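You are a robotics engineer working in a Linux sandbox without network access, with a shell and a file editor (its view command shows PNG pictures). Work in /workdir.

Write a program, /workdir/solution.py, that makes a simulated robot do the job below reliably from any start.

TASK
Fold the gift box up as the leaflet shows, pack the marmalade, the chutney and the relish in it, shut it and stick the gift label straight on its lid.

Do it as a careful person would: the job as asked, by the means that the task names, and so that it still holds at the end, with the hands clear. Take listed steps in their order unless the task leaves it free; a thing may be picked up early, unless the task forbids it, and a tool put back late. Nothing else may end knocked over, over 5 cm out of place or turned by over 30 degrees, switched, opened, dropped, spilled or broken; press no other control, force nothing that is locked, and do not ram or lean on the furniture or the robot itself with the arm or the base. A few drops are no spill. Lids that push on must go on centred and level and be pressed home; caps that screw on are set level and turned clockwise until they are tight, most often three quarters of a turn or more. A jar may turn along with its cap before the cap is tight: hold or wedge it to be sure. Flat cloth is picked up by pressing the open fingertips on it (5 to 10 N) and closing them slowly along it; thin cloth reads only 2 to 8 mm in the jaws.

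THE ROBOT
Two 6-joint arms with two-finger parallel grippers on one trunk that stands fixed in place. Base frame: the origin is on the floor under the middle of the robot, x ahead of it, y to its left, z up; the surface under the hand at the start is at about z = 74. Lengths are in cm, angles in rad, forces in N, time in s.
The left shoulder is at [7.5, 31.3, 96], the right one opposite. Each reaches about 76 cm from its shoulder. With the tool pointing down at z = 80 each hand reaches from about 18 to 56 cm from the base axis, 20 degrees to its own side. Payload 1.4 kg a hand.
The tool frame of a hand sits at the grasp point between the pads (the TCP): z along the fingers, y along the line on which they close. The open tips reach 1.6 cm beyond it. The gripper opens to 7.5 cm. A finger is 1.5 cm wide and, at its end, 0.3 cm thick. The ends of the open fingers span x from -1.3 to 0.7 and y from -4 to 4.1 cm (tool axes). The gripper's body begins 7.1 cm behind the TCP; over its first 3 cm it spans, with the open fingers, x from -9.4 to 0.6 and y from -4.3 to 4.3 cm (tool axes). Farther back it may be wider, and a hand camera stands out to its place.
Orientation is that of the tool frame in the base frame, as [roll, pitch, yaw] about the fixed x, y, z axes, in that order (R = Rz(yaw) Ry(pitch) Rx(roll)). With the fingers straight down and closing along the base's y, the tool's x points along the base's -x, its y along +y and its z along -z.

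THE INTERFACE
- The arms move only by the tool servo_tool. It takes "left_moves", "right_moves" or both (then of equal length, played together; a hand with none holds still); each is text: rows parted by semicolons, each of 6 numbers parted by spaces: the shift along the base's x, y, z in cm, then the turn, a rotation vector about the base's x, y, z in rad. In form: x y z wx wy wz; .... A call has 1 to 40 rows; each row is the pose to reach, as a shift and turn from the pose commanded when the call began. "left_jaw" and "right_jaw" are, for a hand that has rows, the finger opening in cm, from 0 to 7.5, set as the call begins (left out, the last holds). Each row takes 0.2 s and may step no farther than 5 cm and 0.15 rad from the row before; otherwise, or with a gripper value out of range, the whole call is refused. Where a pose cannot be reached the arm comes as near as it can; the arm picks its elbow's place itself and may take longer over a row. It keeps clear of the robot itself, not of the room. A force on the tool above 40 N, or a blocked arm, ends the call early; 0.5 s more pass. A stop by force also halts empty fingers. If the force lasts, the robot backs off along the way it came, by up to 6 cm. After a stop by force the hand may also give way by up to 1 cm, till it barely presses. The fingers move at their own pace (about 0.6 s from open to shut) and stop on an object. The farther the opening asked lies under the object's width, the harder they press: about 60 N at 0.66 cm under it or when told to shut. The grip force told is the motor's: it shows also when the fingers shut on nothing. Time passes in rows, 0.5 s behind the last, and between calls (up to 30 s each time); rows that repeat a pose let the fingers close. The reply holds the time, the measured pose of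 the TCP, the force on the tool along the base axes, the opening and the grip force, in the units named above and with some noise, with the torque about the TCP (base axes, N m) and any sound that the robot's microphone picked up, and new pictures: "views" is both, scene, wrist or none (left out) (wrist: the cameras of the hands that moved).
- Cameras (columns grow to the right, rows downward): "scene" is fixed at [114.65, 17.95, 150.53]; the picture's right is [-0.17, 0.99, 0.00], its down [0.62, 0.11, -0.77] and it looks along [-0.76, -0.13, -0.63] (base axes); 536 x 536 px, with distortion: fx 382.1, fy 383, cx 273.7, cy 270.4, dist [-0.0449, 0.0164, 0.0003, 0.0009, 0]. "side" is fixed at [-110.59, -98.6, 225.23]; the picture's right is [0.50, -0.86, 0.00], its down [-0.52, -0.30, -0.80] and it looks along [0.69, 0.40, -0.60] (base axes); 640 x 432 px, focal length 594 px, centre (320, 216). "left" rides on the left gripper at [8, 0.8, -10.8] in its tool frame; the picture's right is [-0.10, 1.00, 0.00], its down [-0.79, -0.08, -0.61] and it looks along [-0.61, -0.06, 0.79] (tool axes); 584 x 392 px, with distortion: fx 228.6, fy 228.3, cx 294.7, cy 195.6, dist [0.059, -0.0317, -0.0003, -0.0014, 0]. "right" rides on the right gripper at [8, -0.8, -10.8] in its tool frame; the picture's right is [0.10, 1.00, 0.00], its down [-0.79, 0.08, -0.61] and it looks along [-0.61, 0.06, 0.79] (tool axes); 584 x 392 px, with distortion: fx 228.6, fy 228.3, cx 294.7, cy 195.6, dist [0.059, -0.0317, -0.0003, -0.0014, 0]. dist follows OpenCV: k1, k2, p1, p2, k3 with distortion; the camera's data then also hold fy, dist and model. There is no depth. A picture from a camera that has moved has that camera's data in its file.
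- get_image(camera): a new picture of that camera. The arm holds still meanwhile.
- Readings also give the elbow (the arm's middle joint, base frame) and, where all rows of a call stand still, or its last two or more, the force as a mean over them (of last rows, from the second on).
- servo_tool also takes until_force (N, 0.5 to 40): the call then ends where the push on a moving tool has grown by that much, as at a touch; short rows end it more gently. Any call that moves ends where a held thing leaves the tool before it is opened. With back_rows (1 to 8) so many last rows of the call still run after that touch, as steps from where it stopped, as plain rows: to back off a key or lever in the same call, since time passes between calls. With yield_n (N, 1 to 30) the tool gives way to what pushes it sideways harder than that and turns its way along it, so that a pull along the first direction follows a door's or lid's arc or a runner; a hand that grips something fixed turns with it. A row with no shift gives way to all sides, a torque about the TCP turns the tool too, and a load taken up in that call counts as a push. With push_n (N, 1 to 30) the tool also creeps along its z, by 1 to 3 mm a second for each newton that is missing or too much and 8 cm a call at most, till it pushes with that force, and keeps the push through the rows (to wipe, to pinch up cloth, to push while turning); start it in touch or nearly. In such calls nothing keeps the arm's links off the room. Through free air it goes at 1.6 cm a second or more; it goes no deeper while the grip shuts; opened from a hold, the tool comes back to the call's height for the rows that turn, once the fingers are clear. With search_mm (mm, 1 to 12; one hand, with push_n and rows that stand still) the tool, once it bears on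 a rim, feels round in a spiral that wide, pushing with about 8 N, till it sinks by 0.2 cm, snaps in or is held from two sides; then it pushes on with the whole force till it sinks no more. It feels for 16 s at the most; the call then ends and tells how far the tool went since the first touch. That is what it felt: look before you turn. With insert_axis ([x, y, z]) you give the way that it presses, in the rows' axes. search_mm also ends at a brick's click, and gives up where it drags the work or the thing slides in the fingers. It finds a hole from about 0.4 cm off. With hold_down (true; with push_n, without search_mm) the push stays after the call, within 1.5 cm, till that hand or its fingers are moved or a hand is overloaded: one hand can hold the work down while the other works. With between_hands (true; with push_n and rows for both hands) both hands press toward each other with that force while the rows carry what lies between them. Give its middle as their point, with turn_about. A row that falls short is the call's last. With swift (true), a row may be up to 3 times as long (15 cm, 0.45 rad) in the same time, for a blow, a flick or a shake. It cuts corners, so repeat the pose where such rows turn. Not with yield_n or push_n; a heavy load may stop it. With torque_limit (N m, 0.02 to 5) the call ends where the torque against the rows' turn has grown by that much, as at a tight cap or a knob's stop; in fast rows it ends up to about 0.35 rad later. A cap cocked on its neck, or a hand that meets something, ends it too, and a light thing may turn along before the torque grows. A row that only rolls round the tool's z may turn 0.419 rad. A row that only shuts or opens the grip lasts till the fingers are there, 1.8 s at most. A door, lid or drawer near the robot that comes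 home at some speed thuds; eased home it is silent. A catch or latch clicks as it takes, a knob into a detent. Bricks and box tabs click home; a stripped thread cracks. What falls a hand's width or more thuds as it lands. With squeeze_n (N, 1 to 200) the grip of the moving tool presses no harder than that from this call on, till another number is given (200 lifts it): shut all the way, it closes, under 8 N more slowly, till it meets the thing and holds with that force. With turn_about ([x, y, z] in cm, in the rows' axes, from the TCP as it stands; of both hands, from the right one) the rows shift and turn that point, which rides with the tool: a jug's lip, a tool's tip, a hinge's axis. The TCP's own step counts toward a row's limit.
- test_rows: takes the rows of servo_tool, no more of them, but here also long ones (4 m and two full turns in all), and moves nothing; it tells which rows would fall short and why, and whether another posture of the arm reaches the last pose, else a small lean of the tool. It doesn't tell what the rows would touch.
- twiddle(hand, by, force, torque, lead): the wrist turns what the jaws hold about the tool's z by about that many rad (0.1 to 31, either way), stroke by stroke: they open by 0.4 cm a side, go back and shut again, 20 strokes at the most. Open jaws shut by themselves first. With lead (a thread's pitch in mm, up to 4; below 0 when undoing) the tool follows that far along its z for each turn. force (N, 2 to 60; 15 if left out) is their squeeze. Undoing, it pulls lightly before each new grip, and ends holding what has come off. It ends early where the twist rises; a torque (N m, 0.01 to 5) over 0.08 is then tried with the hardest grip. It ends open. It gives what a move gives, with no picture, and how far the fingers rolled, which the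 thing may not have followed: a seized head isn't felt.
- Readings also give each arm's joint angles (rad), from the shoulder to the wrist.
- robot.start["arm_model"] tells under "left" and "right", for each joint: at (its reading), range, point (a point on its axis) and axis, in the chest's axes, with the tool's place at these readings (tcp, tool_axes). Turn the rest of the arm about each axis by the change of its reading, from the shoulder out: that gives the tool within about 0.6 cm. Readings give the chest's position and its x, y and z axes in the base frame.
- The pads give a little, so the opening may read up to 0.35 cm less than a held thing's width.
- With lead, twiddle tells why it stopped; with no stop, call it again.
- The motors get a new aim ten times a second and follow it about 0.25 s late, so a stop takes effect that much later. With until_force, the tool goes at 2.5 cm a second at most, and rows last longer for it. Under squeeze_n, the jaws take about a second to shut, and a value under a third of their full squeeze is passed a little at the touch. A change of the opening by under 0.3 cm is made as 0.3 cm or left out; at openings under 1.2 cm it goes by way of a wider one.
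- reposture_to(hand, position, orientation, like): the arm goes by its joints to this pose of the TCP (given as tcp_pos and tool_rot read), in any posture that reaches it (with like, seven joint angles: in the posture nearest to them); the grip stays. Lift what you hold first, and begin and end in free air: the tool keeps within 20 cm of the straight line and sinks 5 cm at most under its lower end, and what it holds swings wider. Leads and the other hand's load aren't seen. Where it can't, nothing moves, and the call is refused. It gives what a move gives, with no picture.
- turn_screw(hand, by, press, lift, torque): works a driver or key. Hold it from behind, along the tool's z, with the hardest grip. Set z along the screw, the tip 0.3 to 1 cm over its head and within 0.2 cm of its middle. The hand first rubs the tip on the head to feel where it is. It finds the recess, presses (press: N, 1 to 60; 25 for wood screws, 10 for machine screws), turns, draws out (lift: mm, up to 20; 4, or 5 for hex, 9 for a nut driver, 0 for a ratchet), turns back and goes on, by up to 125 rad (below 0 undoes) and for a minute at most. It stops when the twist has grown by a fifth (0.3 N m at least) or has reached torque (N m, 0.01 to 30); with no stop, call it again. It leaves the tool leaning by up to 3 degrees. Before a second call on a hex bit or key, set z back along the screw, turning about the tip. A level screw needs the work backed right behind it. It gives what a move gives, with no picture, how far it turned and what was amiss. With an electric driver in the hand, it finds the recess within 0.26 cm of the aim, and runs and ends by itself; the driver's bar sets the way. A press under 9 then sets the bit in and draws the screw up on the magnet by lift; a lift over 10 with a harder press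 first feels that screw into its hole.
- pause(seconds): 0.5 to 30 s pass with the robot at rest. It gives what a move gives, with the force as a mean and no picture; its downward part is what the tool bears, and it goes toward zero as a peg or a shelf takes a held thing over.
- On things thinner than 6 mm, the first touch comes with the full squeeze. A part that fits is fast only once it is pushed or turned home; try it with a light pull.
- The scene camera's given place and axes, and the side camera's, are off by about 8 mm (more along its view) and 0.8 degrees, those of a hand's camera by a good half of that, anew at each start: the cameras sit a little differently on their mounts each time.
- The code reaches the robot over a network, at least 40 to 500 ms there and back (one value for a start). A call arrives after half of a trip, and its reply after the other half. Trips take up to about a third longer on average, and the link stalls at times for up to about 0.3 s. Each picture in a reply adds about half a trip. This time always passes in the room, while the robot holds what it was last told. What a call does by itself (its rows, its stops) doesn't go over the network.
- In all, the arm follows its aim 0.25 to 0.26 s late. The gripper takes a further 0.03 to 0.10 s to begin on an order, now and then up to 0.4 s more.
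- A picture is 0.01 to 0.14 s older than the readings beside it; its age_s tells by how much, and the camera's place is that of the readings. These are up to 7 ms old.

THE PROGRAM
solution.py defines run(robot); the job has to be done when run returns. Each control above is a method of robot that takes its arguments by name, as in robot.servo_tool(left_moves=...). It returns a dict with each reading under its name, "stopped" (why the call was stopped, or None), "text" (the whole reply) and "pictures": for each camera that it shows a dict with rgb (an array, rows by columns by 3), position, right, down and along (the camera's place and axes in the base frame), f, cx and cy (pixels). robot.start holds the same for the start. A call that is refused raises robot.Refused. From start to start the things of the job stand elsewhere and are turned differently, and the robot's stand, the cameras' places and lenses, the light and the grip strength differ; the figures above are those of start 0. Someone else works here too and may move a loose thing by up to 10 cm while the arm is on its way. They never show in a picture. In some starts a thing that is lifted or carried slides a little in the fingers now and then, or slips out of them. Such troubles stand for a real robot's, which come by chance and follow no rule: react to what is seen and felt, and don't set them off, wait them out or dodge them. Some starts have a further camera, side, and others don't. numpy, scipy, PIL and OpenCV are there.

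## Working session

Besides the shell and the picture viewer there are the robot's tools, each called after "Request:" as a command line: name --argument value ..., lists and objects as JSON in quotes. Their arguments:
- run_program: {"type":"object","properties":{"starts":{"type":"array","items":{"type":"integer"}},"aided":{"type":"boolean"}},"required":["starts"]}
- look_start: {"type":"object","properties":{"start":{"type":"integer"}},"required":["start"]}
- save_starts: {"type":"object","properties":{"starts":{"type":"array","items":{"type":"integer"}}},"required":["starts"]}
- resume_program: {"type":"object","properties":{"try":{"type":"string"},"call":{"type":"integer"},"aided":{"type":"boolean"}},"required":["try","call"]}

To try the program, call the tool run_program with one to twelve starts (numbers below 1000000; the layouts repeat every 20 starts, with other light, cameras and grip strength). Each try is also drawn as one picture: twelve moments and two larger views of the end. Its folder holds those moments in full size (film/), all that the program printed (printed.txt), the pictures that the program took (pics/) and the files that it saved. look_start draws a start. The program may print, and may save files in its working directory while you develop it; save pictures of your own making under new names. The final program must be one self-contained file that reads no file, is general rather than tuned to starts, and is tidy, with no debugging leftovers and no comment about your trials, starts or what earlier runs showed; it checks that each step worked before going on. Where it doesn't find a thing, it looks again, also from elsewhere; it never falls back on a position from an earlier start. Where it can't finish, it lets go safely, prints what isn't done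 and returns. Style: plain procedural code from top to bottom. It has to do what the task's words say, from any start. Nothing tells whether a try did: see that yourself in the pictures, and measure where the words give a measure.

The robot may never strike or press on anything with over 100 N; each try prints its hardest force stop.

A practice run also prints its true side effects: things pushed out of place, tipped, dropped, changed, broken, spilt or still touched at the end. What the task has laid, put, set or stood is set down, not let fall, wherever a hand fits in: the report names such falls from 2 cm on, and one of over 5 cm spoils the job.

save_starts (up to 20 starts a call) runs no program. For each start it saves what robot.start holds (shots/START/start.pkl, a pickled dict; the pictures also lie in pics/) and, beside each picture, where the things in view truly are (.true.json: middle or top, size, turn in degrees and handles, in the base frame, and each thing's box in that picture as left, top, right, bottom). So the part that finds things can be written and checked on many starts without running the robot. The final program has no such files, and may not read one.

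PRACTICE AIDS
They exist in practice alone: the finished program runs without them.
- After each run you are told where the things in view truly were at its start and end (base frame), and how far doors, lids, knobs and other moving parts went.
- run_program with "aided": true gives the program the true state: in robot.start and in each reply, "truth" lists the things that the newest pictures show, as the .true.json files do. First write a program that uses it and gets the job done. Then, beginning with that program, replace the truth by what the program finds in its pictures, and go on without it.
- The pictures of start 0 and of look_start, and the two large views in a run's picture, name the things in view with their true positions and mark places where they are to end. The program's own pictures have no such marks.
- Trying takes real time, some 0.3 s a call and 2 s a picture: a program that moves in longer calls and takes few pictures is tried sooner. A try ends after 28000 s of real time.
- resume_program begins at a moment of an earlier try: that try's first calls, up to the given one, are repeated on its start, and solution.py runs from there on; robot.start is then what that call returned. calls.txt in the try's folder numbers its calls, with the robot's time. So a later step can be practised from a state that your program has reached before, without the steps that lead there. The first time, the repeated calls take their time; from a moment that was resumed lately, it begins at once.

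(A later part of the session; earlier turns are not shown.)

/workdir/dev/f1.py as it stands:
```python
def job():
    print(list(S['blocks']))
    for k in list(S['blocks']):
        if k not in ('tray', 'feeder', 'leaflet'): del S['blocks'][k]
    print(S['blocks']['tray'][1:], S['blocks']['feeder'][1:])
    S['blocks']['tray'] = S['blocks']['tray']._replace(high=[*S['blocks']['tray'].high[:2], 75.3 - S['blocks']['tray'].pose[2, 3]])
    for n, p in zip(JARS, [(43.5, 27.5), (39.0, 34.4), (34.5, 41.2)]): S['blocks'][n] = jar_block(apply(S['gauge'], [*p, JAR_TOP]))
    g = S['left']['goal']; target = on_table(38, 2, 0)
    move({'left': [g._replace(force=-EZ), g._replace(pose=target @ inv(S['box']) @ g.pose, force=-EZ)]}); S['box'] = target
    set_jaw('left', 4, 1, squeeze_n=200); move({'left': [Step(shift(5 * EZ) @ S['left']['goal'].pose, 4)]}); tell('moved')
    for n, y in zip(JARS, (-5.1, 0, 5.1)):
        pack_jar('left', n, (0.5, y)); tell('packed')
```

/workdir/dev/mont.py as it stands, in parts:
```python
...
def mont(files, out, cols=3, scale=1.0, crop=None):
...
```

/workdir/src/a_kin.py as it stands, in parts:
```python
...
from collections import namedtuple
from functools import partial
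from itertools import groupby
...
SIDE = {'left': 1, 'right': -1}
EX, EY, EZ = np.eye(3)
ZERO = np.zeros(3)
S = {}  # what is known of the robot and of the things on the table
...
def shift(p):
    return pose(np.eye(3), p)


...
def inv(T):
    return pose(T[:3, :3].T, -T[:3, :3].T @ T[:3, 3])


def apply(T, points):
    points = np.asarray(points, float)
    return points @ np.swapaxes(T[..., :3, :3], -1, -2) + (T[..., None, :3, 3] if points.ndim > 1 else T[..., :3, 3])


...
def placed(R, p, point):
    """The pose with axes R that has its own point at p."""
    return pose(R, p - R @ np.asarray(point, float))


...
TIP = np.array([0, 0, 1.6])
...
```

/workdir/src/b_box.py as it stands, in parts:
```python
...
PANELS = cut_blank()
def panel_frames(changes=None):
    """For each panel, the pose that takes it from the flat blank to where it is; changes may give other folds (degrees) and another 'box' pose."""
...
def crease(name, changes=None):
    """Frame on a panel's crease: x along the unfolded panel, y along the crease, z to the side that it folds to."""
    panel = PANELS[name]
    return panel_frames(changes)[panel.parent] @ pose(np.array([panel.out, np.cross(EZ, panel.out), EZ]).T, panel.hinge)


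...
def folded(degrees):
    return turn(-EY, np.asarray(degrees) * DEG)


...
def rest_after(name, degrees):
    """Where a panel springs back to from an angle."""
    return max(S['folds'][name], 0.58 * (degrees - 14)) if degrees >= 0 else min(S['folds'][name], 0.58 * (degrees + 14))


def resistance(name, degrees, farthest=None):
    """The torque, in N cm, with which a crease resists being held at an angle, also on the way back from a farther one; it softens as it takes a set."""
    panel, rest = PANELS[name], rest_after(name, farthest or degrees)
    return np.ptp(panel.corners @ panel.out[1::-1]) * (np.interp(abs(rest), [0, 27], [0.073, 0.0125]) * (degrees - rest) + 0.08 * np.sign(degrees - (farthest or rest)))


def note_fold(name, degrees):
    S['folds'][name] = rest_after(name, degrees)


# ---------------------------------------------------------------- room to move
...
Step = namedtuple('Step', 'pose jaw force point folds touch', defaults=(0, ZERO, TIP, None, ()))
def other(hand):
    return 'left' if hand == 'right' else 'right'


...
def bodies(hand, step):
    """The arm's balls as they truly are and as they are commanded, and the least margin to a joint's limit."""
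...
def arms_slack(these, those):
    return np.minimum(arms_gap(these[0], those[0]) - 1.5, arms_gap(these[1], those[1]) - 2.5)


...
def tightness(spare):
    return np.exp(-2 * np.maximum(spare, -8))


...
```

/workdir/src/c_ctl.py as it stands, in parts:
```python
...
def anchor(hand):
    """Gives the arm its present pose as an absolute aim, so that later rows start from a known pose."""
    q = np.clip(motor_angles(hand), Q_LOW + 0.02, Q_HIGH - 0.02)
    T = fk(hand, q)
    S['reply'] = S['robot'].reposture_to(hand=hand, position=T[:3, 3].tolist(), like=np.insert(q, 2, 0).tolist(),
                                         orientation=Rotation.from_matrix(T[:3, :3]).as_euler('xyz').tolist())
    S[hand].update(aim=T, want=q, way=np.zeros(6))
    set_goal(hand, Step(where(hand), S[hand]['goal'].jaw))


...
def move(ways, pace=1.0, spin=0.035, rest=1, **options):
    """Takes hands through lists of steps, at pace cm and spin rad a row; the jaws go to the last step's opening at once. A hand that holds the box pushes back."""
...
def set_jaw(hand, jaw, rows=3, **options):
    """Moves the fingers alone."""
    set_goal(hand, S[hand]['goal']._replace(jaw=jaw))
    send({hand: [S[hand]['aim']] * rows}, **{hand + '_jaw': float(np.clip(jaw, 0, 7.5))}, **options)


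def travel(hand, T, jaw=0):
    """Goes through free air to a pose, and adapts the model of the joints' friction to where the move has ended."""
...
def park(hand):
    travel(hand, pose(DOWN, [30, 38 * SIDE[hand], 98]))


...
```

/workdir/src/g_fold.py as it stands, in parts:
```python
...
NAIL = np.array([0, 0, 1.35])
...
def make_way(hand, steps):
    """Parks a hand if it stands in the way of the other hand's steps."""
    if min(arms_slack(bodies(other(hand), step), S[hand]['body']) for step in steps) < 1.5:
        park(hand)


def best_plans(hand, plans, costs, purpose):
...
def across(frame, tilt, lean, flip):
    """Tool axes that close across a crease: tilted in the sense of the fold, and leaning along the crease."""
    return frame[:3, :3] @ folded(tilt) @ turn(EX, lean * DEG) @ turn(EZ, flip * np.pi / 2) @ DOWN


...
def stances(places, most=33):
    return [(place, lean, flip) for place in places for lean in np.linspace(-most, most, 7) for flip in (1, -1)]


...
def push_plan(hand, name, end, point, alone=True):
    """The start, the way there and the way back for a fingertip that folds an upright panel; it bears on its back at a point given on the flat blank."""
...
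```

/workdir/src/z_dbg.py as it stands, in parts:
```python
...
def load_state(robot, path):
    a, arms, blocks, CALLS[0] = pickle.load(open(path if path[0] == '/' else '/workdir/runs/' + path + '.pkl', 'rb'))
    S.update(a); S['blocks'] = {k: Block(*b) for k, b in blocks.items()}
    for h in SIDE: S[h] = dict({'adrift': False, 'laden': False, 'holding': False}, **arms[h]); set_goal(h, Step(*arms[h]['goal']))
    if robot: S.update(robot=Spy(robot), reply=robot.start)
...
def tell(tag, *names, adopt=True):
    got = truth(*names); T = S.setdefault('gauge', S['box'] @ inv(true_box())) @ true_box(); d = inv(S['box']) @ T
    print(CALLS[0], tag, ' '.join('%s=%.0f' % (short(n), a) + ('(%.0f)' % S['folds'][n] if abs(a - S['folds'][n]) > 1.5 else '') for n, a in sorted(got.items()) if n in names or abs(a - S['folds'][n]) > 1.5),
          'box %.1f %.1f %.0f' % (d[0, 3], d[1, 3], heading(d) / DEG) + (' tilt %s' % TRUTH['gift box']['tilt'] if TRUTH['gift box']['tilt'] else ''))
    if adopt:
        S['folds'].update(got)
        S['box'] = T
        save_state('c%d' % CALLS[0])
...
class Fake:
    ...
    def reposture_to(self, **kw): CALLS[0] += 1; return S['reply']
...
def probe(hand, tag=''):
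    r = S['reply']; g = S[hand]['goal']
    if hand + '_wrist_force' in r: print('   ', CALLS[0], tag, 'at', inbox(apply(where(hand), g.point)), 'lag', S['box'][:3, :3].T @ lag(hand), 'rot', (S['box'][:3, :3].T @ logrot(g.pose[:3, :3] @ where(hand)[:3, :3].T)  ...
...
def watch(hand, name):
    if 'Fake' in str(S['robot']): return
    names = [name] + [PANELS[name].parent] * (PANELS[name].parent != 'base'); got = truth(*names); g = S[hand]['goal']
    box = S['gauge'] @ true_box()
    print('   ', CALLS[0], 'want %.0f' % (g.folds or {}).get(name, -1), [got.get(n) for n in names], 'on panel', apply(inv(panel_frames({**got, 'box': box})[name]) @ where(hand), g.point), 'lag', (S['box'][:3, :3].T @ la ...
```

Request:
resume_program --try "088_start9" --call 331 --aided true

```text
start 9: the program crashed; ended at 836 s after 5 calls; force stops 0; side effects: none; picture: runs/089_start9/film.png
truly, at the start (base frame, cm): gift box middle [35.3, 2.1, 74.1], turned -79.0 degrees; marmalade middle [43.5, 27.5, 76.7], turned 24.0 degrees; gift box inside top [35.7, 2.2, 74.3], turned -79.0 degrees; chutney middle [39.0, 34.4, 76.7], turned 33.0 degrees; relish middle [34.5, 41.2, 76.7], turned 42.0 degrees; gift label middle [41.8, -32.0, 81.5], turned -110.0 degrees; gift box front wall middle [26.6, 0.3, 74.1], turned to 0.0 degrees (shut 90.0, open 0.0); gift box right front ear middle [29.1, -11.4, 74.1], turned to -0.0 degrees (shut 90.0, open 0.0); gift box right outer wall middle [37.9, -10.8, 74.1], turned to -0.0 degrees (shut 90.0, open 0.0); gift box left front ear middle [24.3, 12.1, 74.1], turned to -0.0 degrees (shut 90.0, open 0.0); gift box right wall top middle [38.6, -14.3, 74.1], turned to 0.0 degrees (shut 90.0, open 0.0); gift box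 left inner wall middle [31.3, 21.9, 74.1], turned to 0.0 degrees (shut 90.0, open 0.0); gift box left outer wall middle [32.7, 14.9, 74.1], turned to -0.0 degrees (shut 90.0, open 0.0); gift box back wall middle [44.0, 3.8, 74.1], turned to -0.0 degrees (shut 90.0, open 0.0); gift box left wall top middle [32.0, 18.4, 74.1], turned to 0.0 degrees (shut 90.0, open 0.0); gift box right inner wall middle [39.3, -17.7, 74.1], turned to 0.0 degrees (shut 90.0, open 0.0)
truly, at the end (base frame, cm): gift box middle [38.1, 3.1, 74.1], turned -88.0 degrees; marmalade middle [43.5, 27.5, 76.7], turned 24.0 degrees; gift box inside top [38.5, 3.2, 74.3], turned -88.0 degrees; chutney middle [39.0, 34.4, 76.7], turned 33.0 degrees; relish middle [34.5, 41.2, 76.7], turned 42.0 degrees; gift label middle [41.8, -32.0, 81.5], turned -110.0 degrees; gift box left wall top middle [37.7, 12.7, 80.7], turned to 81.4 degrees (shut 90.0, open 0.0); gift box left inner wall middle [37.7, 12.3, 77.6], turned to 97.9 degrees (shut 90.0, open 0.0); gift box left outer wall middle [37.7, 13.0, 77.4], turned to 89.6 degrees (shut 90.0, open 0.0); gift box right wall top middle [38.5, -6.4, 80.7], turned to 81.6 degrees (shut 90.0, open 0.0); gift box right inner wall middle [38.5, -6.0, 77.6], turned to 97.7 degrees (shut 90.0, open 0.0); gift box right outer wall middle [38.6, -6.7, 77.4], turned to 89.6 degrees (shut 90.0, open 0.0); gift box right back ear middle [41.7, -6.2, 77.3], turned to 89.5 degrees (shut 90.0, open 0.0); gift box right front ear middle [35.4, -6.5, 77.3], turned to 89.5 degrees (shut 90.0, open 0.0); gift box lid middle [45.6, 3.5, 85.9], turned to -16.9 degrees (shut 90.0, open 0.0); gift box back wall middle [43.8, 3.4, 77.4], turned to 89.1 degrees (shut 90.0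, open 0.0)
truly, parts that move: gift box front wall turns from 90 (shut) to 0 (open) degrees: 0 at the start, 0 to 89.5 on the way, 89 at the end; gift box right front ear turns from 90 (shut) to 0 (open) degrees: -0 at the start, -0 to 90.1 on the way, 89.5 at the end; gift box right outer wall turns from 90 (shut) to 0 (open) degrees: -0 at the start, -0 to 90.4 on the way, 89.6 at the end; gift box left front ear turns from 90 (shut) to 0 (open) degrees: -0 at the start, -0 to -0 on the way, -0 at the end; gift box right wall top turns from 90 (shut) to 0 (open) degrees: 0 at the start, 0 to 99.1 on the way, 81.6 at the end; gift box left inner wall turns from 90 (shut) to 0 (open) degrees: 0 at the start, 0 to 99.2 on the way, 97.9 at the end; gift box left outer wall turns from 90 (shut) to 0 (open) degrees: -0 at the start, -0 to 90 on the way, 89.6 at the end; gift box back wall turns from 90 (shut) to 0 (open) degrees: -0 at the start, -0 to 89.7 on the way, 89.1 at the end
['tray', 'jars', 'feeder', 'leaflet']
([-5.5, -13, 0], [5.5, 13, 1.3]) ([-8.3, -6, 0], [6, 6, 7.6])
!! 334 left hand out of reach, approached as far as the arm can: row 3 (row 3: the arm would meet the other arm; short by 1.0 cm and 0.0 rad)
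335 moved  box 0.2 0.2 1
Traceback (most recent call last):
  File "solution.py", line 1144, in run
    def run(robot): resume(robot, job)
                    ~~~~~~^^^^^^^^^^^^
  File "solution.py", line 1114, in resume
    try: job()
         ~~~^^
  File "solution.py", line 1142, in job
    pack_jar('left', n, (0.5, y)); tell('packed')
    ~~~~~~~~^^^^^^^^^^^^^^^^^^^^^
  File "solution.py", line 1006, in pack_jar
    make_way(other(hand), take + put)
    ~~~~~~~~^^^^^^^^^^^^^^^^^^^^^^^^^
  File "solution.py", line 623, in make_way
    park(hand)
    ~~~~^^^^^^
  File "solution.py", line 528, in park
    travel(hand, pose(DOWN, [30, 38 * SIDE[hand], 98]))
    ~~~~~~^^^^^^^^^^^^^^^^^^^^^^^^^^^^^^^^^^^^^^^^^^^^^
  File "solution.py", line 512, in travel
    anchor(hand)
    ~~~~~~^^^^^^
  File "solution.py", line 413, in anchor
    S['reply'] = S['robot'].reposture_to(hand=hand, position=T[:3, 3].tolist(), like=np.insert(q, 2, 0).tolist(),
                 ~~~~~~~~~~~~~~~~~~~~~~~^^^^^^^^^^^^^^^^^^^^^^^^^^^^^^^^^^^^^^^^^^^^^^^^^^^^^^^^^^^^^^^^^^^^^^^^^
  File "solution.py", line 1032, in f
    r = getattr(self.r, k)(**kw); CALLS[0] += 1
Refused: it found no way there; nothing moved
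```

```bash
cd /workdir && python3 - <<'E'
s=open('src/c_ctl.py').read()
old=s[s.index("    S['reply'] = S['robot'].reposture_to("):s.index("    S[hand].update(aim=T, want=q")]
new="""    with suppress(S['robot'].Refused):
        S['reply'] = S['robot'].reposture_to(hand=hand, position=T[:3, 3].tolist(), like=np.insert(q, 2, 0).tolist(),
                                             orientation=Rotation.from_matrix(T[:3, :3]).as_euler('xyz').tolist())
"""
s=s.replace(old,new); open('src/c_ctl.py','w').write(s)
s=open('src/a_kin.py').read()
s=s.replace("from functools","from contextlib import suppress\nfrom functools"); open('src/a_kin.py','w').write(s)
s=open('dev/f1.py').read()
s=s.replace("    g = S['left']['goal']; target","    park('right')\n    g = S['left']['goal']; target").replace("    print(list(S['blocks']))\n","").replace("    print(S['blocks']['tray'][1:], S['blocks']['feeder'][1:])\n","")
open('dev/f1.py','w').write(s)
E
./go dev/f1.py 088_start9/c331
```

```text
(no output)
```

Request:
resume_program --try "088_start9" --call 331 --aided true

```text
start 9: the program ran to its end; ended at 930 s after 46 calls; force stops 0; side effects: none; picture: runs/090_start9/film.png
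truly, at the start (base frame, cm): gift box middle [35.3, 2.1, 74.1], turned -79.0 degrees; marmalade middle [43.5, 27.5, 76.7], turned 24.0 degrees; gift box inside top [35.7, 2.2, 74.3], turned -79.0 degrees; chutney middle [39.0, 34.4, 76.7], turned 33.0 degrees; relish middle [34.5, 41.2, 76.7], turned 42.0 degrees; gift label middle [41.8, -32.0, 81.5], turned -110.0 degrees; gift box front wall middle [26.6, 0.3, 74.1], turned to 0.0 degrees (shut 90.0, open 0.0); gift box right front ear middle [29.1, -11.4, 74.1], turned to -0.0 degrees (shut 90.0, open 0.0); gift box right outer wall middle [37.9, -10.8, 74.1], turned to -0.0 degrees (shut 90.0, open 0.0); gift box left front ear middle [24.3, 12.1, 74.1], turned to -0.0 degrees (shut 90.0, open 0.0); gift box right wall top middle [38.6, -14.3, 74.1], turned to 0.0 degrees (shut 90.0, open 0.0); gift box left inner wall middle [31.3, 21.9, 74.1], turned to 0.0 degrees (shut 90.0, open 0.0); gift box left outer wall middle [32.7, 14.9, 74.1], turned to -0.0 degrees (shut 90.0, open 0.0); gift box back wall middle [44.0, 3.8, 74.1], turned to -0.0 degrees (shut 90.0, open 0.0); gift box left wall top middle [32.0, 18.4, 74.1], turned to 0.0 degrees (shut 90.0, open 0.0); gift box right inner wall middle [39.3, -17.7, 74.1], turned to 0.0 degrees (shut 90.0, open 0.0)
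truly, at the end (base frame, cm): gift box middle [38.1, 3.2, 74.1], turned -88.0 degrees; marmalade middle [38.6, -1.5, 76.4], turned 24.0 degrees; gift box inside top [38.5, 3.2, 74.3], turned -88.0 degrees; chutney middle [38.6, 3.4, 76.4], turned 2.0 degrees; relish middle [38.2, 8.1, 76.4], turned -87.0 degrees; gift label middle [41.8, -32.0, 81.5], turned -110.0 degrees; gift box left wall top middle [37.7, 12.7, 80.7], turned to 81.4 degrees (shut 90.0, open 0.0); gift box lid middle [45.5, 3.5, 85.9], turned to -16.9 degrees (shut 90.0, open 0.0); gift box left inner wall middle [37.7, 12.3, 77.6], turned to 97.9 degrees (shut 90.0, open 0.0); gift box left lid wing middle [45.0, 14.6, 85.9], turned to -0.0 degrees (shut 90.0, open 0.0); gift box left outer wall middle [37.7, 13.1, 77.4], turned to 89.6 degrees (shut 90.0, open 0.0); gift box left back ear middle [40.8, 12.9, 77.3], turned to 89.5 degrees (shut 90.0, open 0.0); gift box left front ear middle [34.5, 12.6, 77.3], turned to 89.5 degrees (shut 90.0, open 0.0); gift box back wall middle [43.8, 3.5, 77.4], turned to 89.3 degrees (shut 90.0, open 0.0); gift box front wall middle [32.4, 3.0, 77.4], turned to 89.4 degrees (shut 90.0, open 0.0); gift box tuck flap middle [48.8, 3.7, 93.5], turned to -16.2 degrees (shut 90.0, open 0.0)
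truly, parts that move: gift box front wall turns from 90 (shut) to 0 (open) degrees: 0 at the start, 0 to 89.4 on the way, 89.4 at the end; gift box right front ear turns from 90 (shut) to 0 (open) degrees: -0 at the start, -0 to 89.5 on the way, 89.5 at the end; gift box right outer wall turns from 90 (shut) to 0 (open) degrees: -0 at the start, -0 to 89.6 on the way, 89.6 at the end; gift box left front ear turns from 90 (shut) to 0 (open) degrees: -0 at the start, -0 to 89.7 on the way, 89.5 at the end; gift box right wall top turns from 90 (shut) to 0 (open) degrees: 0 at the start, 0 to 81.6 on the way, 81.6 at the end; gift box left inner wall turns from 90 (shut) to 0 (open) degrees: 0 at the start, 0 to 99 on the way, 97.9 at the end; gift box left outer wall turns from 90 (shut) to 0 (open) degrees: -0 at the start, -0 to 90.1 on the way, 89.6 at the end; gift box back wall turns from 90 (shut) to 0 (open) degrees: -0 at the start, -0 to 89.3 on the way, 89.3 at the end
338 moved  box 0.2 0.3 1
    343 jar at [ 6.57 23.76  2.34] lag [-0.17  0.03 -0.12] rot [0. 0. 0.] F [1. 0. 2.] gap 4.24 59.7
    347 put at [ 0.43 -5.2   2.24] lag [ 0.11 -0.18 -0.35] rot [-0. -0. -0.] F [-3.  1.  6.] gap 4.24 60.1
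351 packed  box 0.0 0.0 -0
    356 jar at [ 2.62 30.81  2.45] lag [-0.2  -0.03 -0.16] rot [ 0.  1. -1.] F [ 0. -0.  2.] gap 4.24 59.9
    360 put at [ 0.37 -0.25  2.27] lag [ 0.2  -0.21 -0.31] rot [-0. -0. -0.] F [-1.  1.  6.] gap 4.24 59.8
364 packed  box 0.0 0.0 0
    369 jar at [-2.08 38.19  2.3 ] lag [-0.2  -0.18 -0.1 ] rot [-1.  1. -0.] F [0. 0. 2.] gap 4.24 59.6
    372 travel at [0.33 5.23 9.82] lag [0.21 0.07 0.56] rot [ 0. -0.  0.] F [ 4. -4. -3.] gap 4.24 60.0
    373 put at [0.35 5.09 2.12] lag [ 0.19  0.21 -0.24] rot [ 0. -0. -0.] F [-1.  0.  5.] gap 4.24 59.7
377 packed  box 0.0 0.0 -0
```

```bash
cd /workdir; cat pv; ./pv 090 -1: 2
```

```text
#!/usr/bin/env python3
# ./pv run [last n] [scale] [crop l t r b] : montage of the last pictures of a run
import sys,glob; sys.path.insert(0,'/workdir/dev'); from mont import mont
a=sys.argv; fs=sorted(glob.glob('/workdir/runs/%s*/pics/*scene.png'%a[1]))
sel=eval('fs[%s]'%a[2]) if ':' in a[2] else [fs[int(k)] for k in a[2].split(',')]
mont(sel,'/workdir/v/a.png',3,float(a[3]) if len(a)>3 else 1.6,tuple(map(int,a[4:8])) if len(a)>4 else (120,130,420,400))
```

View /workdir/v/a.png

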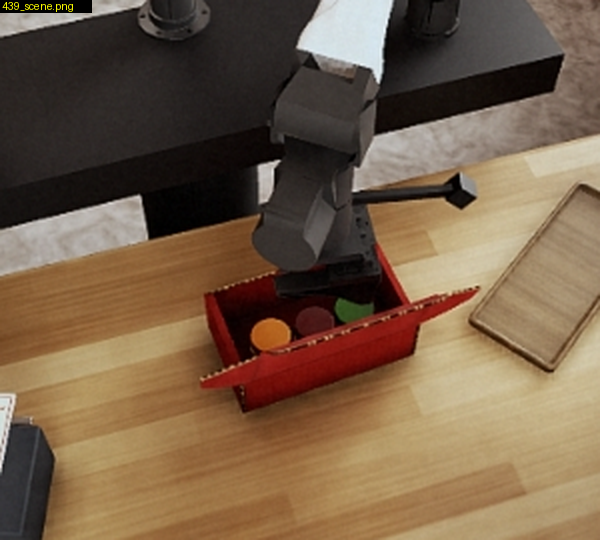

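```bash
cd /workdir && cat > src/i_shut.py <<'E'
# ---------------------------------------------------------------- shutting the lid

ON_LID = ('lid', 'tuck', 'left wing', 'right wing')
HALF_SHUT, TUCKED = 45, 74


def round_flap(name, stance, tilt, radius, jaw, end):
    """Steps in which one finger takes a flap of the lid round its crease, till the flap and the lid lie between the fingers."""
    place, lean, flip = stance
    frame, rest, nail = crease(name), S['folds'][name], NAIL + flip * (jaw / 2 + 0.15) * EY

    def step(angle, gap=0, out=0):
        force = frame[:3, :3] @ folded(angle) @ EZ * resistance(name, angle) / radius
        return Step(placed(across(frame, tilt, lean, flip), apply(frame, folded(angle) @ [radius + out, place, -0.4 - gap]), nail), jaw, force, nail, {name: angle}, () if gap else ON_LID)
    return [step(rest, 2.5, 3), step(rest, 2)] + [step(angle) for angle in np.linspace(rest, end, 8)]


def lid_grip(name, stance, tilt, depth, jaw, angle):
    """The step in which the fingers reach over a flap's crease."""
    place, lean, flip = stance
    frame = crease(name)
    return Step(placed(across(frame, tilt, lean, flip), apply(frame, folded(tilt) @ [0, place, -depth]), TIP), jaw, ZERO, TIP, {name: angle}, ON_LID)


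def with_lid(step, angle, **folds):
    """A step as it is when the hand has gone along with the lid."""
    folds = {**step.folds, **folds, 'lid': angle}
    return step._replace(pose=panel_frames(folds)['lid'] @ inv(panel_frames()['lid']) @ step.pose, folds=folds)


def against_grip(hand, steps, **options):
    """Takes a hand through steps while the other one, which grips the lid, takes up its push."""
    grip = S[other(hand)]['goal']
    move({hand: steps, other(hand): [grip._replace(force=-step.force, point=apply(inv(grip.pose) @ step.pose, step.point)) for step in steps]}, **options)


def wing_plan(hand):
    """Steps to grip the lid past a flat wing, to fold the wing onto the lid, and to let go of it once the lid is half shut."""
    name, flat = hand + ' wing', {side + ' wing': 175 for side in SIDE}

    def plan(stance):
        grip, clamp = partial(lid_grip, name, stance, -90), lid_grip(name, stance, -90, 2.5, 0, 175)
        return ([grip(-7, 4.5, 0), grip(1.3, 4.5, 0)] + round_flap(name, stance, -90, 4, 6.5, 128) + [clamp]
                + [with_lid(step, HALF_SHUT, **flat) for step in (clamp, grip(2, 3.5, 175), grip(-3, 3.5, 175))])
    choices = [(-SIDE[hand] * place, SIDE[hand] * lean, flip) for place in (6.2, 7.2) for lean in range(-56, 57, 8) for flip in (1, -1)]
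    steps = best_plans(hand, [plan(stance) for stance in choices], [0.004 * abs(stance[1]) for stance in choices], 'fold its wing')[0][0]
    return steps[:2], steps[2:-3], steps[-2:]


def shut_lid(hand):
    """Folds the wings flat onto the lid, lowers them into the box, and pinches the lid and its flap together to lead the flap in behind the front wall."""
    helper = other(hand)
    reach, fold, leave = (dict(zip(SIDE, parts)) for parts in zip(*map(wing_plan, SIDE)))
    make_way(helper, reach[hand])
    travel(hand, reach[hand][0].pose, reach[hand][0].jaw)
    move({hand: reach[hand][1:]})
    set_jaw(hand, 0, 1, squeeze_n=40); probe(hand, 'lid')
    for side in (helper, hand):
        if side == hand:
            set_jaw(hand, reach[hand][0].jaw, 1)
            move({hand: reach[hand][:1]}, rest=0)
        travel(side, fold[side][0].pose, fold[side][0].jaw)
        against_grip(side, fold[side][1:-1], pace=0.5); watch(side, side + ' wing')
        against_grip(side, fold[side][-1:], rest=6, squeeze_n=25); probe(side, 'clamp'); watch(side, side + ' wing')
        S['folds'][side + ' wing'] = 175
    move({side: [with_lid(fold[side][-1], angle) for angle in np.linspace(S['folds']['lid'], HALF_SHUT, 6)] for side in SIDE})
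    S['folds']['lid'] = HALF_SHUT
    move({hand: leave[hand]}, pace=0.5, rest=0, squeeze_n=200)
    S['folds'][hand + ' wing'] = 90
    S['leave'] = [tuple(step) for step in leave[helper]]; tell('half', 'lid', 'tuck', 'left wing', 'right wing')
    tuck_in(hand, leave[helper])


def tuck_in(hand, leave):
    helper = other(hand)

    def plan(stance):
        grip, wings = partial(lid_grip, 'tuck', stance, -118), {side + ' wing': 90 for side in SIDE}
        return (round_flap('tuck', stance, -118, 3.1, 4.8, 112) + [with_lid(grip(2.6, 3.3, 120), angle, **wings) for angle in np.linspace(S['folds']['lid'], TUCKED, 4)]
                + [with_lid(grip(depth, 4.5, 102), TUCKED, **wings) for depth in (2, -2.5)])
    choices = stances((-5, -2.5, 0, 2.5, 5))
    plans = [plan(stance) for stance in choices]
    room = np.array([min(arms_slack(bodies(hand, step), S[helper]['body']) for step in steps[:11:2]) for steps in plans])
    steps = best_plans(hand, plans, 3 * tightness(room / 3) + [0.005 * abs(lean) + 0.02 * abs(place) for place, lean, _ in choices], 'fold the flap')[0][0]
    travel(hand, steps[0].pose, steps[0].jaw)
    against_grip(hand, steps[1:10], pace=0.5); watch(hand, 'tuck')
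    against_grip(hand, steps[10:11]); watch(hand, 'tuck')
    move({helper: leave}, pace=0.5, rest=0, squeeze_n=200); watch(hand, 'tuck')
    move({hand: steps[11:14]}, pace=0.5); watch(hand, 'tuck')
    move({hand: steps[14:]}, pace=0.5)
    S['folds'].update(steps[-1].folds)


E
cat > dev/f1.py <<'E'
def job():
    shut_lid('right'); tell('tucked', 'lid', 'tuck', 'left wing', 'right wing')
E
./go dev/f1.py 090_start9/c377 off
```

```text
  fold its wing l -0.30 (7.6 7.4 12.5 z-1-8-5 x+2-5+7) (7.3 10.1 12.5 z-1-8-5 x+2-5+7) (1.4 6.2 11.1 z+3-8-3 x-5-5+5)
  tight: step 1 of 16 left wing#54 -0.30
  fold its wing r 0.29 (7.9 -7.4 13.5 z-2+7-6 x+2+6+7) (7.6 -10.1 13.4 z-2+7-6 x+2+6+7) (0.7 -6.2 11.8 z+4+7-4 x-5+6+5)
  fold the flap r -0.12 (1.2 -5.0 18.8 z+2+2-8 x+0-9-2) (-1.8 -5.0 12.9 z+2+2-8 x+0-9-2) (-3.0 -5.0 8.0 z+6+2-6 x+1-9-1)
  tight: step 14 of 16 front#0 -0.12
```

Request:
resume_program --try "090_start9" --call 377 --aided true

```text
start 9: the program ran to its end; ended at 1032 s after 42 calls; force stops 0; side effects: jam box flap is still touched; picture: runs/091_start9/film.png
truly, at the start (base frame, cm): gift box middle [35.3, 2.1, 74.1], turned -79.0 degrees; marmalade middle [43.5, 27.5, 76.7], turned 24.0 degrees; gift box inside top [35.7, 2.2, 74.3], turned -79.0 degrees; chutney middle [39.0, 34.4, 76.7], turned 33.0 degrees; relish middle [34.5, 41.2, 76.7], turned 42.0 degrees; gift label middle [41.8, -32.0, 81.5], turned -110.0 degrees; gift box front wall middle [26.6, 0.3, 74.1], turned to 0.0 degrees (shut 90.0, open 0.0); gift box right front ear middle [29.1, -11.4, 74.1], turned to -0.0 degrees (shut 90.0, open 0.0); gift box right outer wall middle [37.9, -10.8, 74.1], turned to -0.0 degrees (shut 90.0, open 0.0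); gift box left front ear middle [24.3, 12.1, 74.1], turned to -0.0 degrees (shut 90.0, open 0.0); gift box right wall top middle [38.6, -14.3, 74.1], turned to 0.0 degrees (shut 90.0, open 0.0); gift box left inner wall middle [31.3, 21.9, 74.1], turned to 0.0 degrees (shut 90.0, open 0.0); gift box left outer wall middle [32.7, 14.9, 74.1], turned to -0.0 degrees (shut 90.0, open 0.0); gift box back wall middle [44.0, 3.8, 74.1], turned to -0.0 degrees (shut 90.0, open 0.0); gift box left wall top middle [32.0, 18.4, 74.1], turned to 0.0 degrees (shut 90.0, open 0.0); gift box right inner wall middle [39.3, -17.7, 74.1], turned to 0.0 degrees (shut 90.0, open 0.0)
truly, at the end (base frame, cm): gift box middle [39.6, 3.5, 74.1], turned -79.0 degrees; marmalade middle [40.2, -1.3, 76.4], turned 31.0 degrees; gift box inside top [40.0, 3.6, 74.3], turned -79.0 degrees; chutney middle [39.6, 3.7, 76.4], turned 9.0 degrees; relish middle [38.5, 8.3, 76.4], turned -79.0 degrees; gift label middle [41.8, -32.0, 81.5], turned -110.0 degrees; gift box left lid wing middle [37.8, 11.4, 82.4], turned to 103.2 degrees (shut 90.0, open 0.0); gift box left wall top middle [37.8, 12.8, 80.7], turned to 81.4 degrees (shut 90.0, open 0.0); gift box tuck flap middle [34.1, 2.4, 86.8], turned to 59.3 degrees (shut 90.0, open 0.0); gift box left outer wall middle [37.7, 13.1, 77.4], turned to 89.6 degrees (shut 90.0, open 0.0); gift box left inner wall middle [37.8, 12.5, 77.6], turned to 97.9 degrees (shut 90.0, open 0.0); gift box left front ear middle [34.7, 12.2, 77.3], turned to 89.5 degrees (shut 90.0, open 0.0); gift box front wall middle [34.1, 2.4, 77.4], turned to 90.2 degrees (shut 90.0, open 0.0); gift box right lid wing middle [41.0, -4.6, 82.4], turned to 101.7 degrees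 (shut 90.0, open 0.0); gift box lid middle [40.9, 3.7, 84.2], turned to 48.6 degrees (shut 90.0, open 0.0); gift box right front ear middle [38.4, -6.5, 77.3], turned to 89.5 degrees (shut 90.0, open 0.0)
truly, parts that move: gift box front wall turns from 90 (shut) to 0 (open) degrees: 0 at the start, 0 to 90.2 on the way, 90.2 at the end; gift box right front ear turns from 90 (shut) to 0 (open) degrees: -0 at the start, -0 to 89.5 on the way, 89.5 at the end; gift box right outer wall turns from 90 (shut) to 0 (open) degrees: -0 at the start, -0 to 89.6 on the way, 89.6 at the end; gift box left front ear turns from 90 (shut) to 0 (open) degrees: -0 at the start, -0 to 89.7 on the way, 89.5 at the end; gift box right wall top turns from 90 (shut) to 0 (open) degrees: 0 at the start, 0 to 81.7 on the way, 81.7 at the end; gift box left inner wall turns from 90 (shut) to 0 (open) degrees: 0 at the start, 0 to 99 on the way, 97.9 at the end; gift box left outer wall turns from 90 (shut) to 0 (open) degrees: -0 at the start, -0 to 90.1 on the way, 89.6 at the end; gift box back wall turns from 90 (shut) to 0 (open) degrees: -0 at the start, -0 to 91.2 on the way, 91.2 at the end
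  fold its wing l -0.30
  tight: step 1 of 16 left wing#54 -0.30
    382 lid at [ 7.85 -7.36 13.35] lag [ 0.06 -0.06  0.13] rot [-0. -0.  0.] F [ 4. -1.  0.] gap 0.24 36.7
    388 want 128 [140.5, -17.1] on panel [18.43 12.11 -0.57] lag [-0.3 -0.   0.1]
    389 clamp at [ 7.35  6.17 12.62] lag [ 0.25  0.05 -0.1 ] rot [ 0. -1. -0.] F [-4.  0.  1.] gap 2.28 1.2
    390 want 175 [157.9, -17.6] on panel [18.34 11.29  0.83] lag [ 0.2  0.  -0.1]
    397 want 128 [133.4, -17.3] on panel [ 19.14 -12.59  -0.43] lag [-0.3  0.   0.2]
    398 clamp at [ 7.74 -6.39 13.38] lag [0.17 0.17 0.1 ] rot [ 0. -1.  0.] F [ 1. -1. -2.] gap 2.98 0.1
    399 want 175 [145.4, -17.3] on panel [ 19.   -11.04   0.87] lag [0.2 0.2 0.1]
405 half lw=172(175) lid=42(45) rw=102(90) box -0.1 0.1 1
  fold the flap r -0.12
  tight: step 14 of 16 front#0 -0.12
    411 want 112 [108.0, 44.0] on panel [24.58 -5.22 -0.2 ] lag [-0.   0.3 -0.9]
    413 want 120 [103.7, 43.7] on panel [24.63 -4.75  0.7 ] lag [ 0.5  0.1 -0.7]
    415 want 120 [100.9, 45.0] on panel [24.59 -4.81  0.73] lag [ 0.6  0.  -0.5]
    417 want 120 [79.0, 78.2] on panel [24.19 -4.44  0.29] lag [ 0.2  0.  -0. ]
419 tucked lw=103(90) lid=49(74) rw=102(90) tuck=59(102) box 1.6 0.1 8
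```

```bash
cd /workdir && ls runs/091_start9/pics | tail -22 | grep png; python3 - <<'E'
import sys,glob; sys.path.insert(0,'dev'); from mont import mont
fs=sorted(glob.glob('runs/091_start9/pics/*.png'))[-10:]
mont([f for f in fs if 'left' in f][-4:],'v/a.png',2,1.0,None)
E
```

```text
462_scene.png
464_scene.png
467_scene.png
468_left.png
469_right.png
470_side.png
476_scene.png
478_scene.png
480_scene.png
482_scene.png
484_scene.png
```

View /workdir/v/a.png

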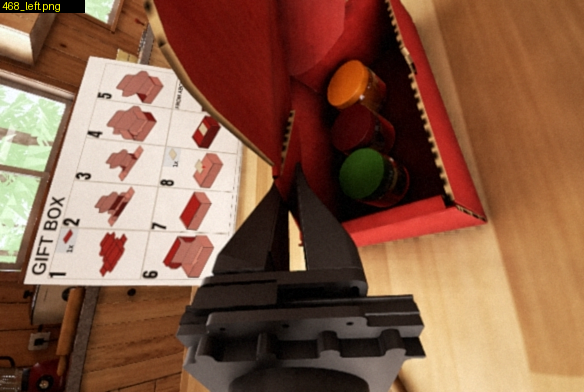

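```bash
cd /workdir && ./pv 091 -5: 2 170 200 360 360
```

```text
(no output)
```

View /workdir/v/a.png

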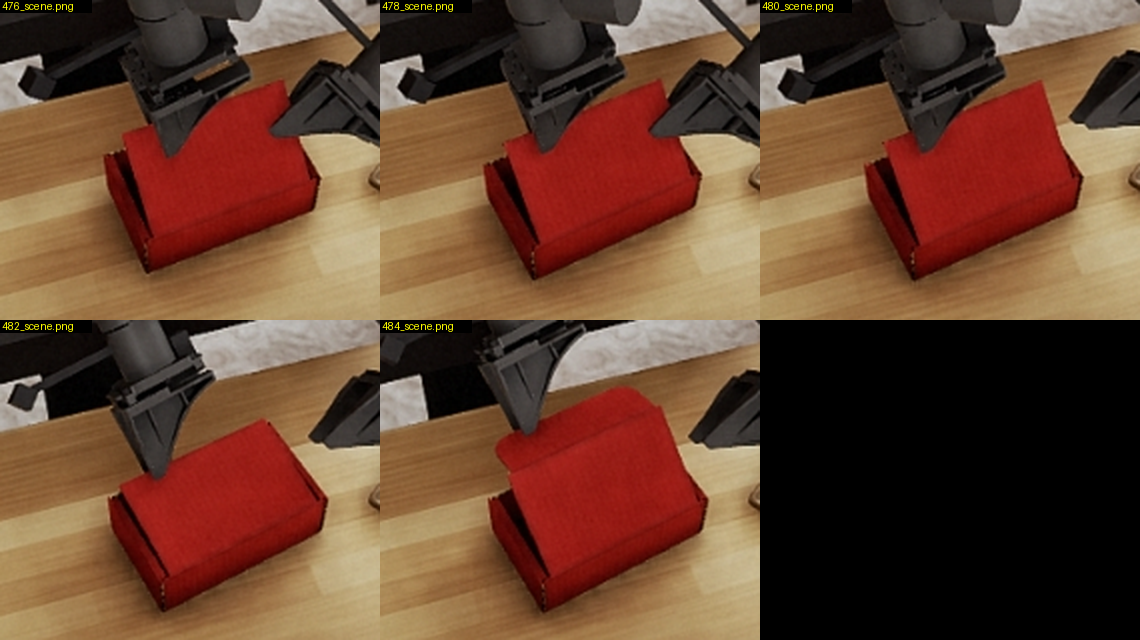

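```bash
cd /workdir && python3 - <<'E'
s=open('src/b_box.py').read()
s=s.replace("np.interp(abs(rest), [0, 27], [0.073, 0.0125])","np.interp(max(abs(rest), S['worn'][name]), [0, 27], [0.073, 0.0125])")
s=s.replace("    S['folds'][name] = rest_after(name, degrees)\n","    S['folds'][name] = rest_after(name, degrees)\n    S['worn'][name] = max(S['worn'][name], abs(S['folds'][name]))\n")
open('src/b_box.py','w').write(s)
s=open('src/z_dbg.py').read()
s=s.replace("    S.update(a); S['blocks']","    S['worn'] = dict.fromkeys(PANELS, 0); S.update(a); S['blocks']")
open('src/z_dbg.py','w').write(s)
s=open('src/i_shut.py').read()
s=s.replace("against_grip(side, fold[side][-1:], rest=6, squeeze_n=25); probe","against_grip(side, [fold[side][-1]._replace(jaw=6.5)], rest=0)\n        set_jaw(side, 0, 1, squeeze_n=25); probe")
s=s.replace("round_flap('tuck', stance, -118, 3.1, 4.8, 112) + [with_lid(grip(2.6, 3.3, 120)","round_flap('tuck', stance, -118, 3.8, 5.4, 118) + [with_lid(grip(3.3, 3.5, 128)")
s=s.replace("; watch(side, side + ' wing')","")
s=s.replace("against_grip(hand, steps[1:10], pace=0.5); watch(hand, 'tuck')","for k in (1, 4, 7): against_grip(hand, steps[k:k + 3], pace=0.5); watch(hand, 'tuck')")
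open('src/i_shut.py','w').write(s)
E
cat > dev/f1.py <<'E'
def job():
    S['worn'].update(tuck=30, lid=30)
    tuck_in('right', [Step(*s) for s in S['leave']]); tell('tucked', 'lid', 'tuck')
E
./go dev/f1.py 091_start9/c405 off
```

```text
  fold the flap r -0.12 (2.0 -5.0 19.8 z+2+2-9 x+0-9-2) (-1.4 -5.0 12.7 z+2+2-9 x+0-9-2) (-2.5 -5.0 7.5 z+6+2-6 x+1-9-1)
  tight: step 14 of 16 front#0 -0.12
```

Request:
resume_program --try "091_start9" --call 405 --aided true

```text
start 9: the program ran to its end; ended at 1038 s after 21 calls; force stops 0; side effects: none; picture: runs/092_start9/film.png
truly, at the start (base frame, cm): gift box middle [35.3, 2.1, 74.1], turned -79.0 degrees; marmalade middle [43.5, 27.5, 76.7], turned 24.0 degrees; gift box inside top [35.7, 2.2, 74.3], turned -79.0 degrees; chutney middle [39.0, 34.4, 76.7], turned 33.0 degrees; relish middle [34.5, 41.2, 76.7], turned 42.0 degrees; gift label middle [41.8, -32.0, 81.5], turned -110.0 degrees; gift box front wall middle [26.6, 0.3, 74.1], turned to 0.0 degrees (shut 90.0, open 0.0); gift box right front ear middle [29.1, -11.4, 74.1], turned to -0.0 degrees (shut 90.0, open 0.0); gift box right outer wall middle [37.9, -10.8, 74.1], turned to -0.0 degrees (shut 90.0, open 0.0); gift box left front ear middle [24.3, 12.1, 74.1], turned to -0.0 degrees (shut 90.0, open 0.0); gift box right wall top middle [38.6, -14.3, 74.1], turned to 0.0 degrees (shut 90.0, open 0.0); gift box left inner wall middle [31.3, 21.9, 74.1], turned to 0.0 degrees (shut 90.0, open 0.0); gift box left outer wall middle [32.7, 14.9, 74.1], turned to -0.0 degrees (shut 90.0, open 0.0); gift box back wall middle [44.0, 3.8, 74.1], turned to -0.0 degrees (shut 90.0, open 0.0); gift box left wall top middle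 [32.0, 18.4, 74.1], turned to 0.0 degrees (shut 90.0, open 0.0); gift box right inner wall middle [39.3, -17.7, 74.1], turned to 0.0 degrees (shut 90.0, open 0.0)
truly, at the end (base frame, cm): gift box middle [38.7, 3.3, 74.1], turned -83.0 degrees; marmalade middle [39.1, -1.5, 76.4], turned 28.0 degrees; gift box inside top [39.1, 3.4, 74.3], turned -83.0 degrees; chutney middle [38.8, 3.4, 76.4], turned 6.0 degrees; relish middle [38.0, 8.2, 76.4], turned -83.0 degrees; gift label middle [41.8, -32.0, 81.5], turned -110.0 degrees; gift box left wall top middle [37.6, 12.8, 80.7], turned to 81.5 degrees (shut 90.0, open 0.0); gift box left lid wing middle [37.4, 11.4, 80.6], turned to 103.2 degrees (shut 90.0, open 0.0); gift box tuck flap middle [33.8, 2.7, 82.0], turned to 104.0 degrees (shut 90.0, open 0.0); gift box left outer wall middle [37.5, 13.1, 77.4], turned to 89.6 degrees (shut 90.0, open 0.0); gift box left inner wall middle [37.6, 12.4, 77.6], turned to 97.8 degrees (shut 90.0, open 0.0); gift box left back ear middle [40.7, 13.1, 77.2], turned to 89.5 degrees (shut 90.0, open 0.0); gift box front wall middle [33.1, 2.6, 77.4], turned to 89.3 degrees (shut 90.0, open 0.0); gift box right lid wing middle [39.3, -4.9, 80.6], turned to 101.7 degrees (shut 90.0, open 0.0); gift box lid middle [39.3, 3.4, 82.8], turned to 66.7 degrees (shut 90.0, open 0.0); gift box right wall top middle [39.9, -6.1, 80.7], turned to 81.8 degrees (shut 90.0, open 0.0)
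truly, parts that move: gift box front wall turns from 90 (shut) to 0 (open) degrees: 0 at the start, 0 to 89.9 on the way, 89.3 at the end; gift box right front ear turns from 90 (shut) to 0 (open) degrees: -0 at the start, -0 to 89.5 on the way, 89.5 at the end; gift box right outer wall turns from 90 (shut) to 0 (open) degrees: -0 at the start, -0 to 89.6 on the way, 89.6 at the end; gift box left front ear turns from 90 (shut) to 0 (open) degrees: -0 at the start, -0 to -0 on the way, -0 at the end; gift box right wall top turns from 90 (shut) to 0 (open) degrees: 0 at the start, 0 to 81.8 on the way, 81.8 at the end; gift box left inner wall turns from 90 (shut) to 0 (open) degrees: 0 at the start, 0 to 97.9 on the way, 97.8 at the end; gift box left outer wall turns from 90 (shut) to 0 (open) degrees: -0 at the start, -0 to 89.6 on the way, 89.6 at the end; gift box back wall turns from 90 (shut) to 0 (open) degrees: -0 at the start, -0 to 91.2 on the way, 91.2 at the end
  fold the flap r -0.12
  tight: step 14 of 16 front#0 -0.12
    411 want 3 [-6.9, 41.1] on panel [26.78 -4.9  -0.47] lag [-0.4 -0.1 -0.1]
    413 want 60 [51.7, 41.7] on panel [26.   -4.95 -0.67] lag [-0.5 -0.  -0.7]
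    415 want 118 [115.0, 44.5] on panel [26.06 -5.04 -0.4 ] lag [-0.3  0.2 -0.5]
!! stopped 416 stopped in row 3 (right hand): the held thing left the tool; the commanded pose 
    420 want 128 [115.0, 44.3] on panel [25.04 -4.68  1.06] lag [-0.  -0.  -0.7]
    422 want 128 [113.7, 45.0] on panel [25.   -4.67  0.97] lag [ 0.1 -0.1 -0.7]
    424 want 128 [109.6, 73.6] on panel [24.73 -4.67  1.03] lag [-0.3 -0.1 -0.8]
426 tucked lw=103(90) lid=67(74) rw=102(90) tuck=104(102) box 0.7 -0.0 4
```

```bash
cd /workdir && cat > dev/f1.py <<'E'
def job():
    S['worn'].update(tuck=30, lid=30)
    park('right')
    start, forth, back = push_plan('left', 'lid', 91, (21.5, 0))
    travel('left', start.pose, start.jaw)
    move({'left': forth}, pace=0.5); watch('left', 'tuck'); probe('left')
    for f in (4, 8, 14):
        move({'left': [forth[-1]._replace(force=-f * EZ)]}); watch('left', 'tuck'); probe('left')
    move({'left': [Step(forth[-1].pose), Step(shift(5 * EZ) @ forth[-1].pose)]})
    S['robot'].pause(seconds=10)
    tell('pressed', 'lid', 'tuck')
E
./go dev/f1.py 092_start9/c426
```

```text
(no output)
```

Request:
resume_program --try "092_start9" --call 426 --aided true

```text
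start 9: the program ran to its end; ended at 1079 s after 17 calls; force stops 0; side effects: none; picture: runs/093_start9/film.png
truly, at the start (base frame, cm): gift box middle [35.3, 2.1, 74.1], turned -79.0 degrees; marmalade middle [43.5, 27.5, 76.7], turned 24.0 degrees; gift box inside top [35.7, 2.2, 74.3], turned -79.0 degrees; chutney middle [39.0, 34.4, 76.7], turned 33.0 degrees; relish middle [34.5, 41.2, 76.7], turned 42.0 degrees; gift label middle [41.8, -32.0, 81.5], turned -110.0 degrees; gift box front wall middle [26.6, 0.3, 74.1], turned to 0.0 degrees (shut 90.0, open 0.0); gift box right front ear middle [29.1, -11.4, 74.1], turned to -0.0 degrees (shut 90.0, open 0.0); gift box right outer wall middle [37.9, -10.8, 74.1], turned to -0.0 degrees (shut 90.0, open 0.0); gift box left front ear middle [24.3, 12.1, 74.1], turned to -0.0 degrees (shut 90.0, open 0.0); gift box right wall top middle [38.6, -14.3, 74.1], turned to 0.0 degrees (shut 90.0, open 0.0); gift box left inner wall middle [31.3, 21.9, 74.1], turned to 0.0 degrees (shut 90.0, open 0.0); gift box left outer wall middle [32.7, 14.9, 74.1], turned to -0.0 degrees (shut 90.0, open 0.0); gift box back wall middle [44.0, 3.8, 74.1], turned to -0.0 degrees (shut 90.0, open 0.0); gift box left wall top middle [32.0, 18.4, 74.1], turned to 0.0 degrees (shut 90.0, open 0.0); gift box right inner wall middle [39.3, -17.7, 74.1], turned to 0.0 degrees (shut 90.0, open 0.0)
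truly, at the end (base frame, cm): gift box middle [38.7, 3.3, 74.1], turned -83.0 degrees; marmalade middle [39.1, -1.5, 76.4], turned 28.0 degrees; gift box inside top [39.1, 3.4, 74.3], turned -83.0 degrees; chutney middle [38.8, 3.4, 76.4], turned 6.0 degrees; relish middle [38.0, 8.2, 76.4], turned -83.0 degrees; gift label middle [41.8, -32.0, 81.5], turned -110.0 degrees; gift box lid middle [38.8, 3.3, 80.4], turned to 91.5 degrees (shut 90.0, open 0.0); gift box front wall middle [33.1, 2.6, 77.4], turned to 89.4 degrees (shut 90.0, open 0.0); gift box tuck flap middle [33.4, 2.7, 77.3], turned to 88.1 degrees (shut 90.0, open 0.0); gift box left wall top middle [37.6, 12.8, 80.7], turned to 81.5 degrees (shut 90.0, open 0.0); gift box left lid wing middle [37.9, 11.4, 78.1], turned to 103.2 degrees (shut 90.0, open 0.0); gift box right wall top middle [39.9, -6.1, 80.7], turned to 81.8 degrees (shut 90.0, open 0.0); gift box left inner wall middle [37.6, 12.4, 77.6], turned to 97.8 degrees (shut 90.0, open 0.0); gift box left front ear middle [34.4, 12.4, 77.3], turned to 89.5 degrees (shut 90.0, open 0.0); gift box back wall middle [44.3, 4.0, 77.4], turned to 90.9 degrees (shut 90.0, open 0.0); gift box right lid wing middle [39.9, -4.8, 78.1], turned to 101.7 degrees (shut 90.0, open 0.0)
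truly, parts that move: gift box front wall turns from 90 (shut) to 0 (open) degrees: 0 at the start, 0 to 89.9 on the way, 89.4 at the end; gift box right front ear turns from 90 (shut) to 0 (open) degrees: -0 at the start, -0 to -0 on the way, -0 at the end; gift box right outer wall turns from 90 (shut) to 0 (open) degrees: -0 at the start, -0 to 89.6 on the way, 89.6 at the end; gift box left front ear turns from 90 (shut) to 0 (open) degrees: -0 at the start, -0 to 89.5 on the way, 89.5 at the end; gift box right wall top turns from 90 (shut) to 0 (open) degrees: 0 at the start, 0 to 81.8 on the way, 81.8 at the end; gift box left inner wall turns from 90 (shut) to 0 (open) degrees: 0 at the start, 0 to 97.9 on the way, 97.8 at the end; gift box left outer wall turns from 90 (shut) to 0 (open) degrees: -0 at the start, -0 to 89.6 on the way, 89.6 at the end; gift box back wall turns from 90 (shut) to 0 (open) degrees: -0 at the start, -0 to 91.2 on the way, 90.9 at the end
    434 want -1 [89.1, 90.5] on panel [21.98 -0.02  2.12] lag [-0.2  0.  -0.2]
    434  at [-3.46 -0.02  7.53] lag [-0.18  0.02 -0.24] rot [ 0.  0. -0.] F [1. 2. 4.] gap 0.0 45.4
    436 want -1 [88.1, 91.5] on panel [22.11  0.15  1.92] lag [ 0.  -0.2  0.1]
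    436  at [-3.67  0.15  7.19] lag [ 0.02 -0.15  0.1 ] rot [-0.  0. -0.] F [ 1. -0.  6.] gap 0.0 45.3
    438 want -1 [88.1, 91.5] on panel [22.23  0.26  1.71] lag [ 0.2 -0.3  0.2]
    438  at [-3.88  0.26  7.08] lag [ 0.24 -0.26  0.22] rot [-1. -0. -0.] F [-1. -0.  9.] gap 0.0 45.7
    440 want -1 [88.1, 91.5] on panel [22.31  0.35  1.65] lag [ 0.3 -0.4  0.3]
    440  at [-3.94  0.35  6.99] lag [ 0.3  -0.35  0.31] rot [-1. -1. -0.] F [-2.  1. 16.] gap 0.0 45.8
443 pressed back=91(89) lid=92(67) tuck=88(104) box 0.0 0.0 0
```

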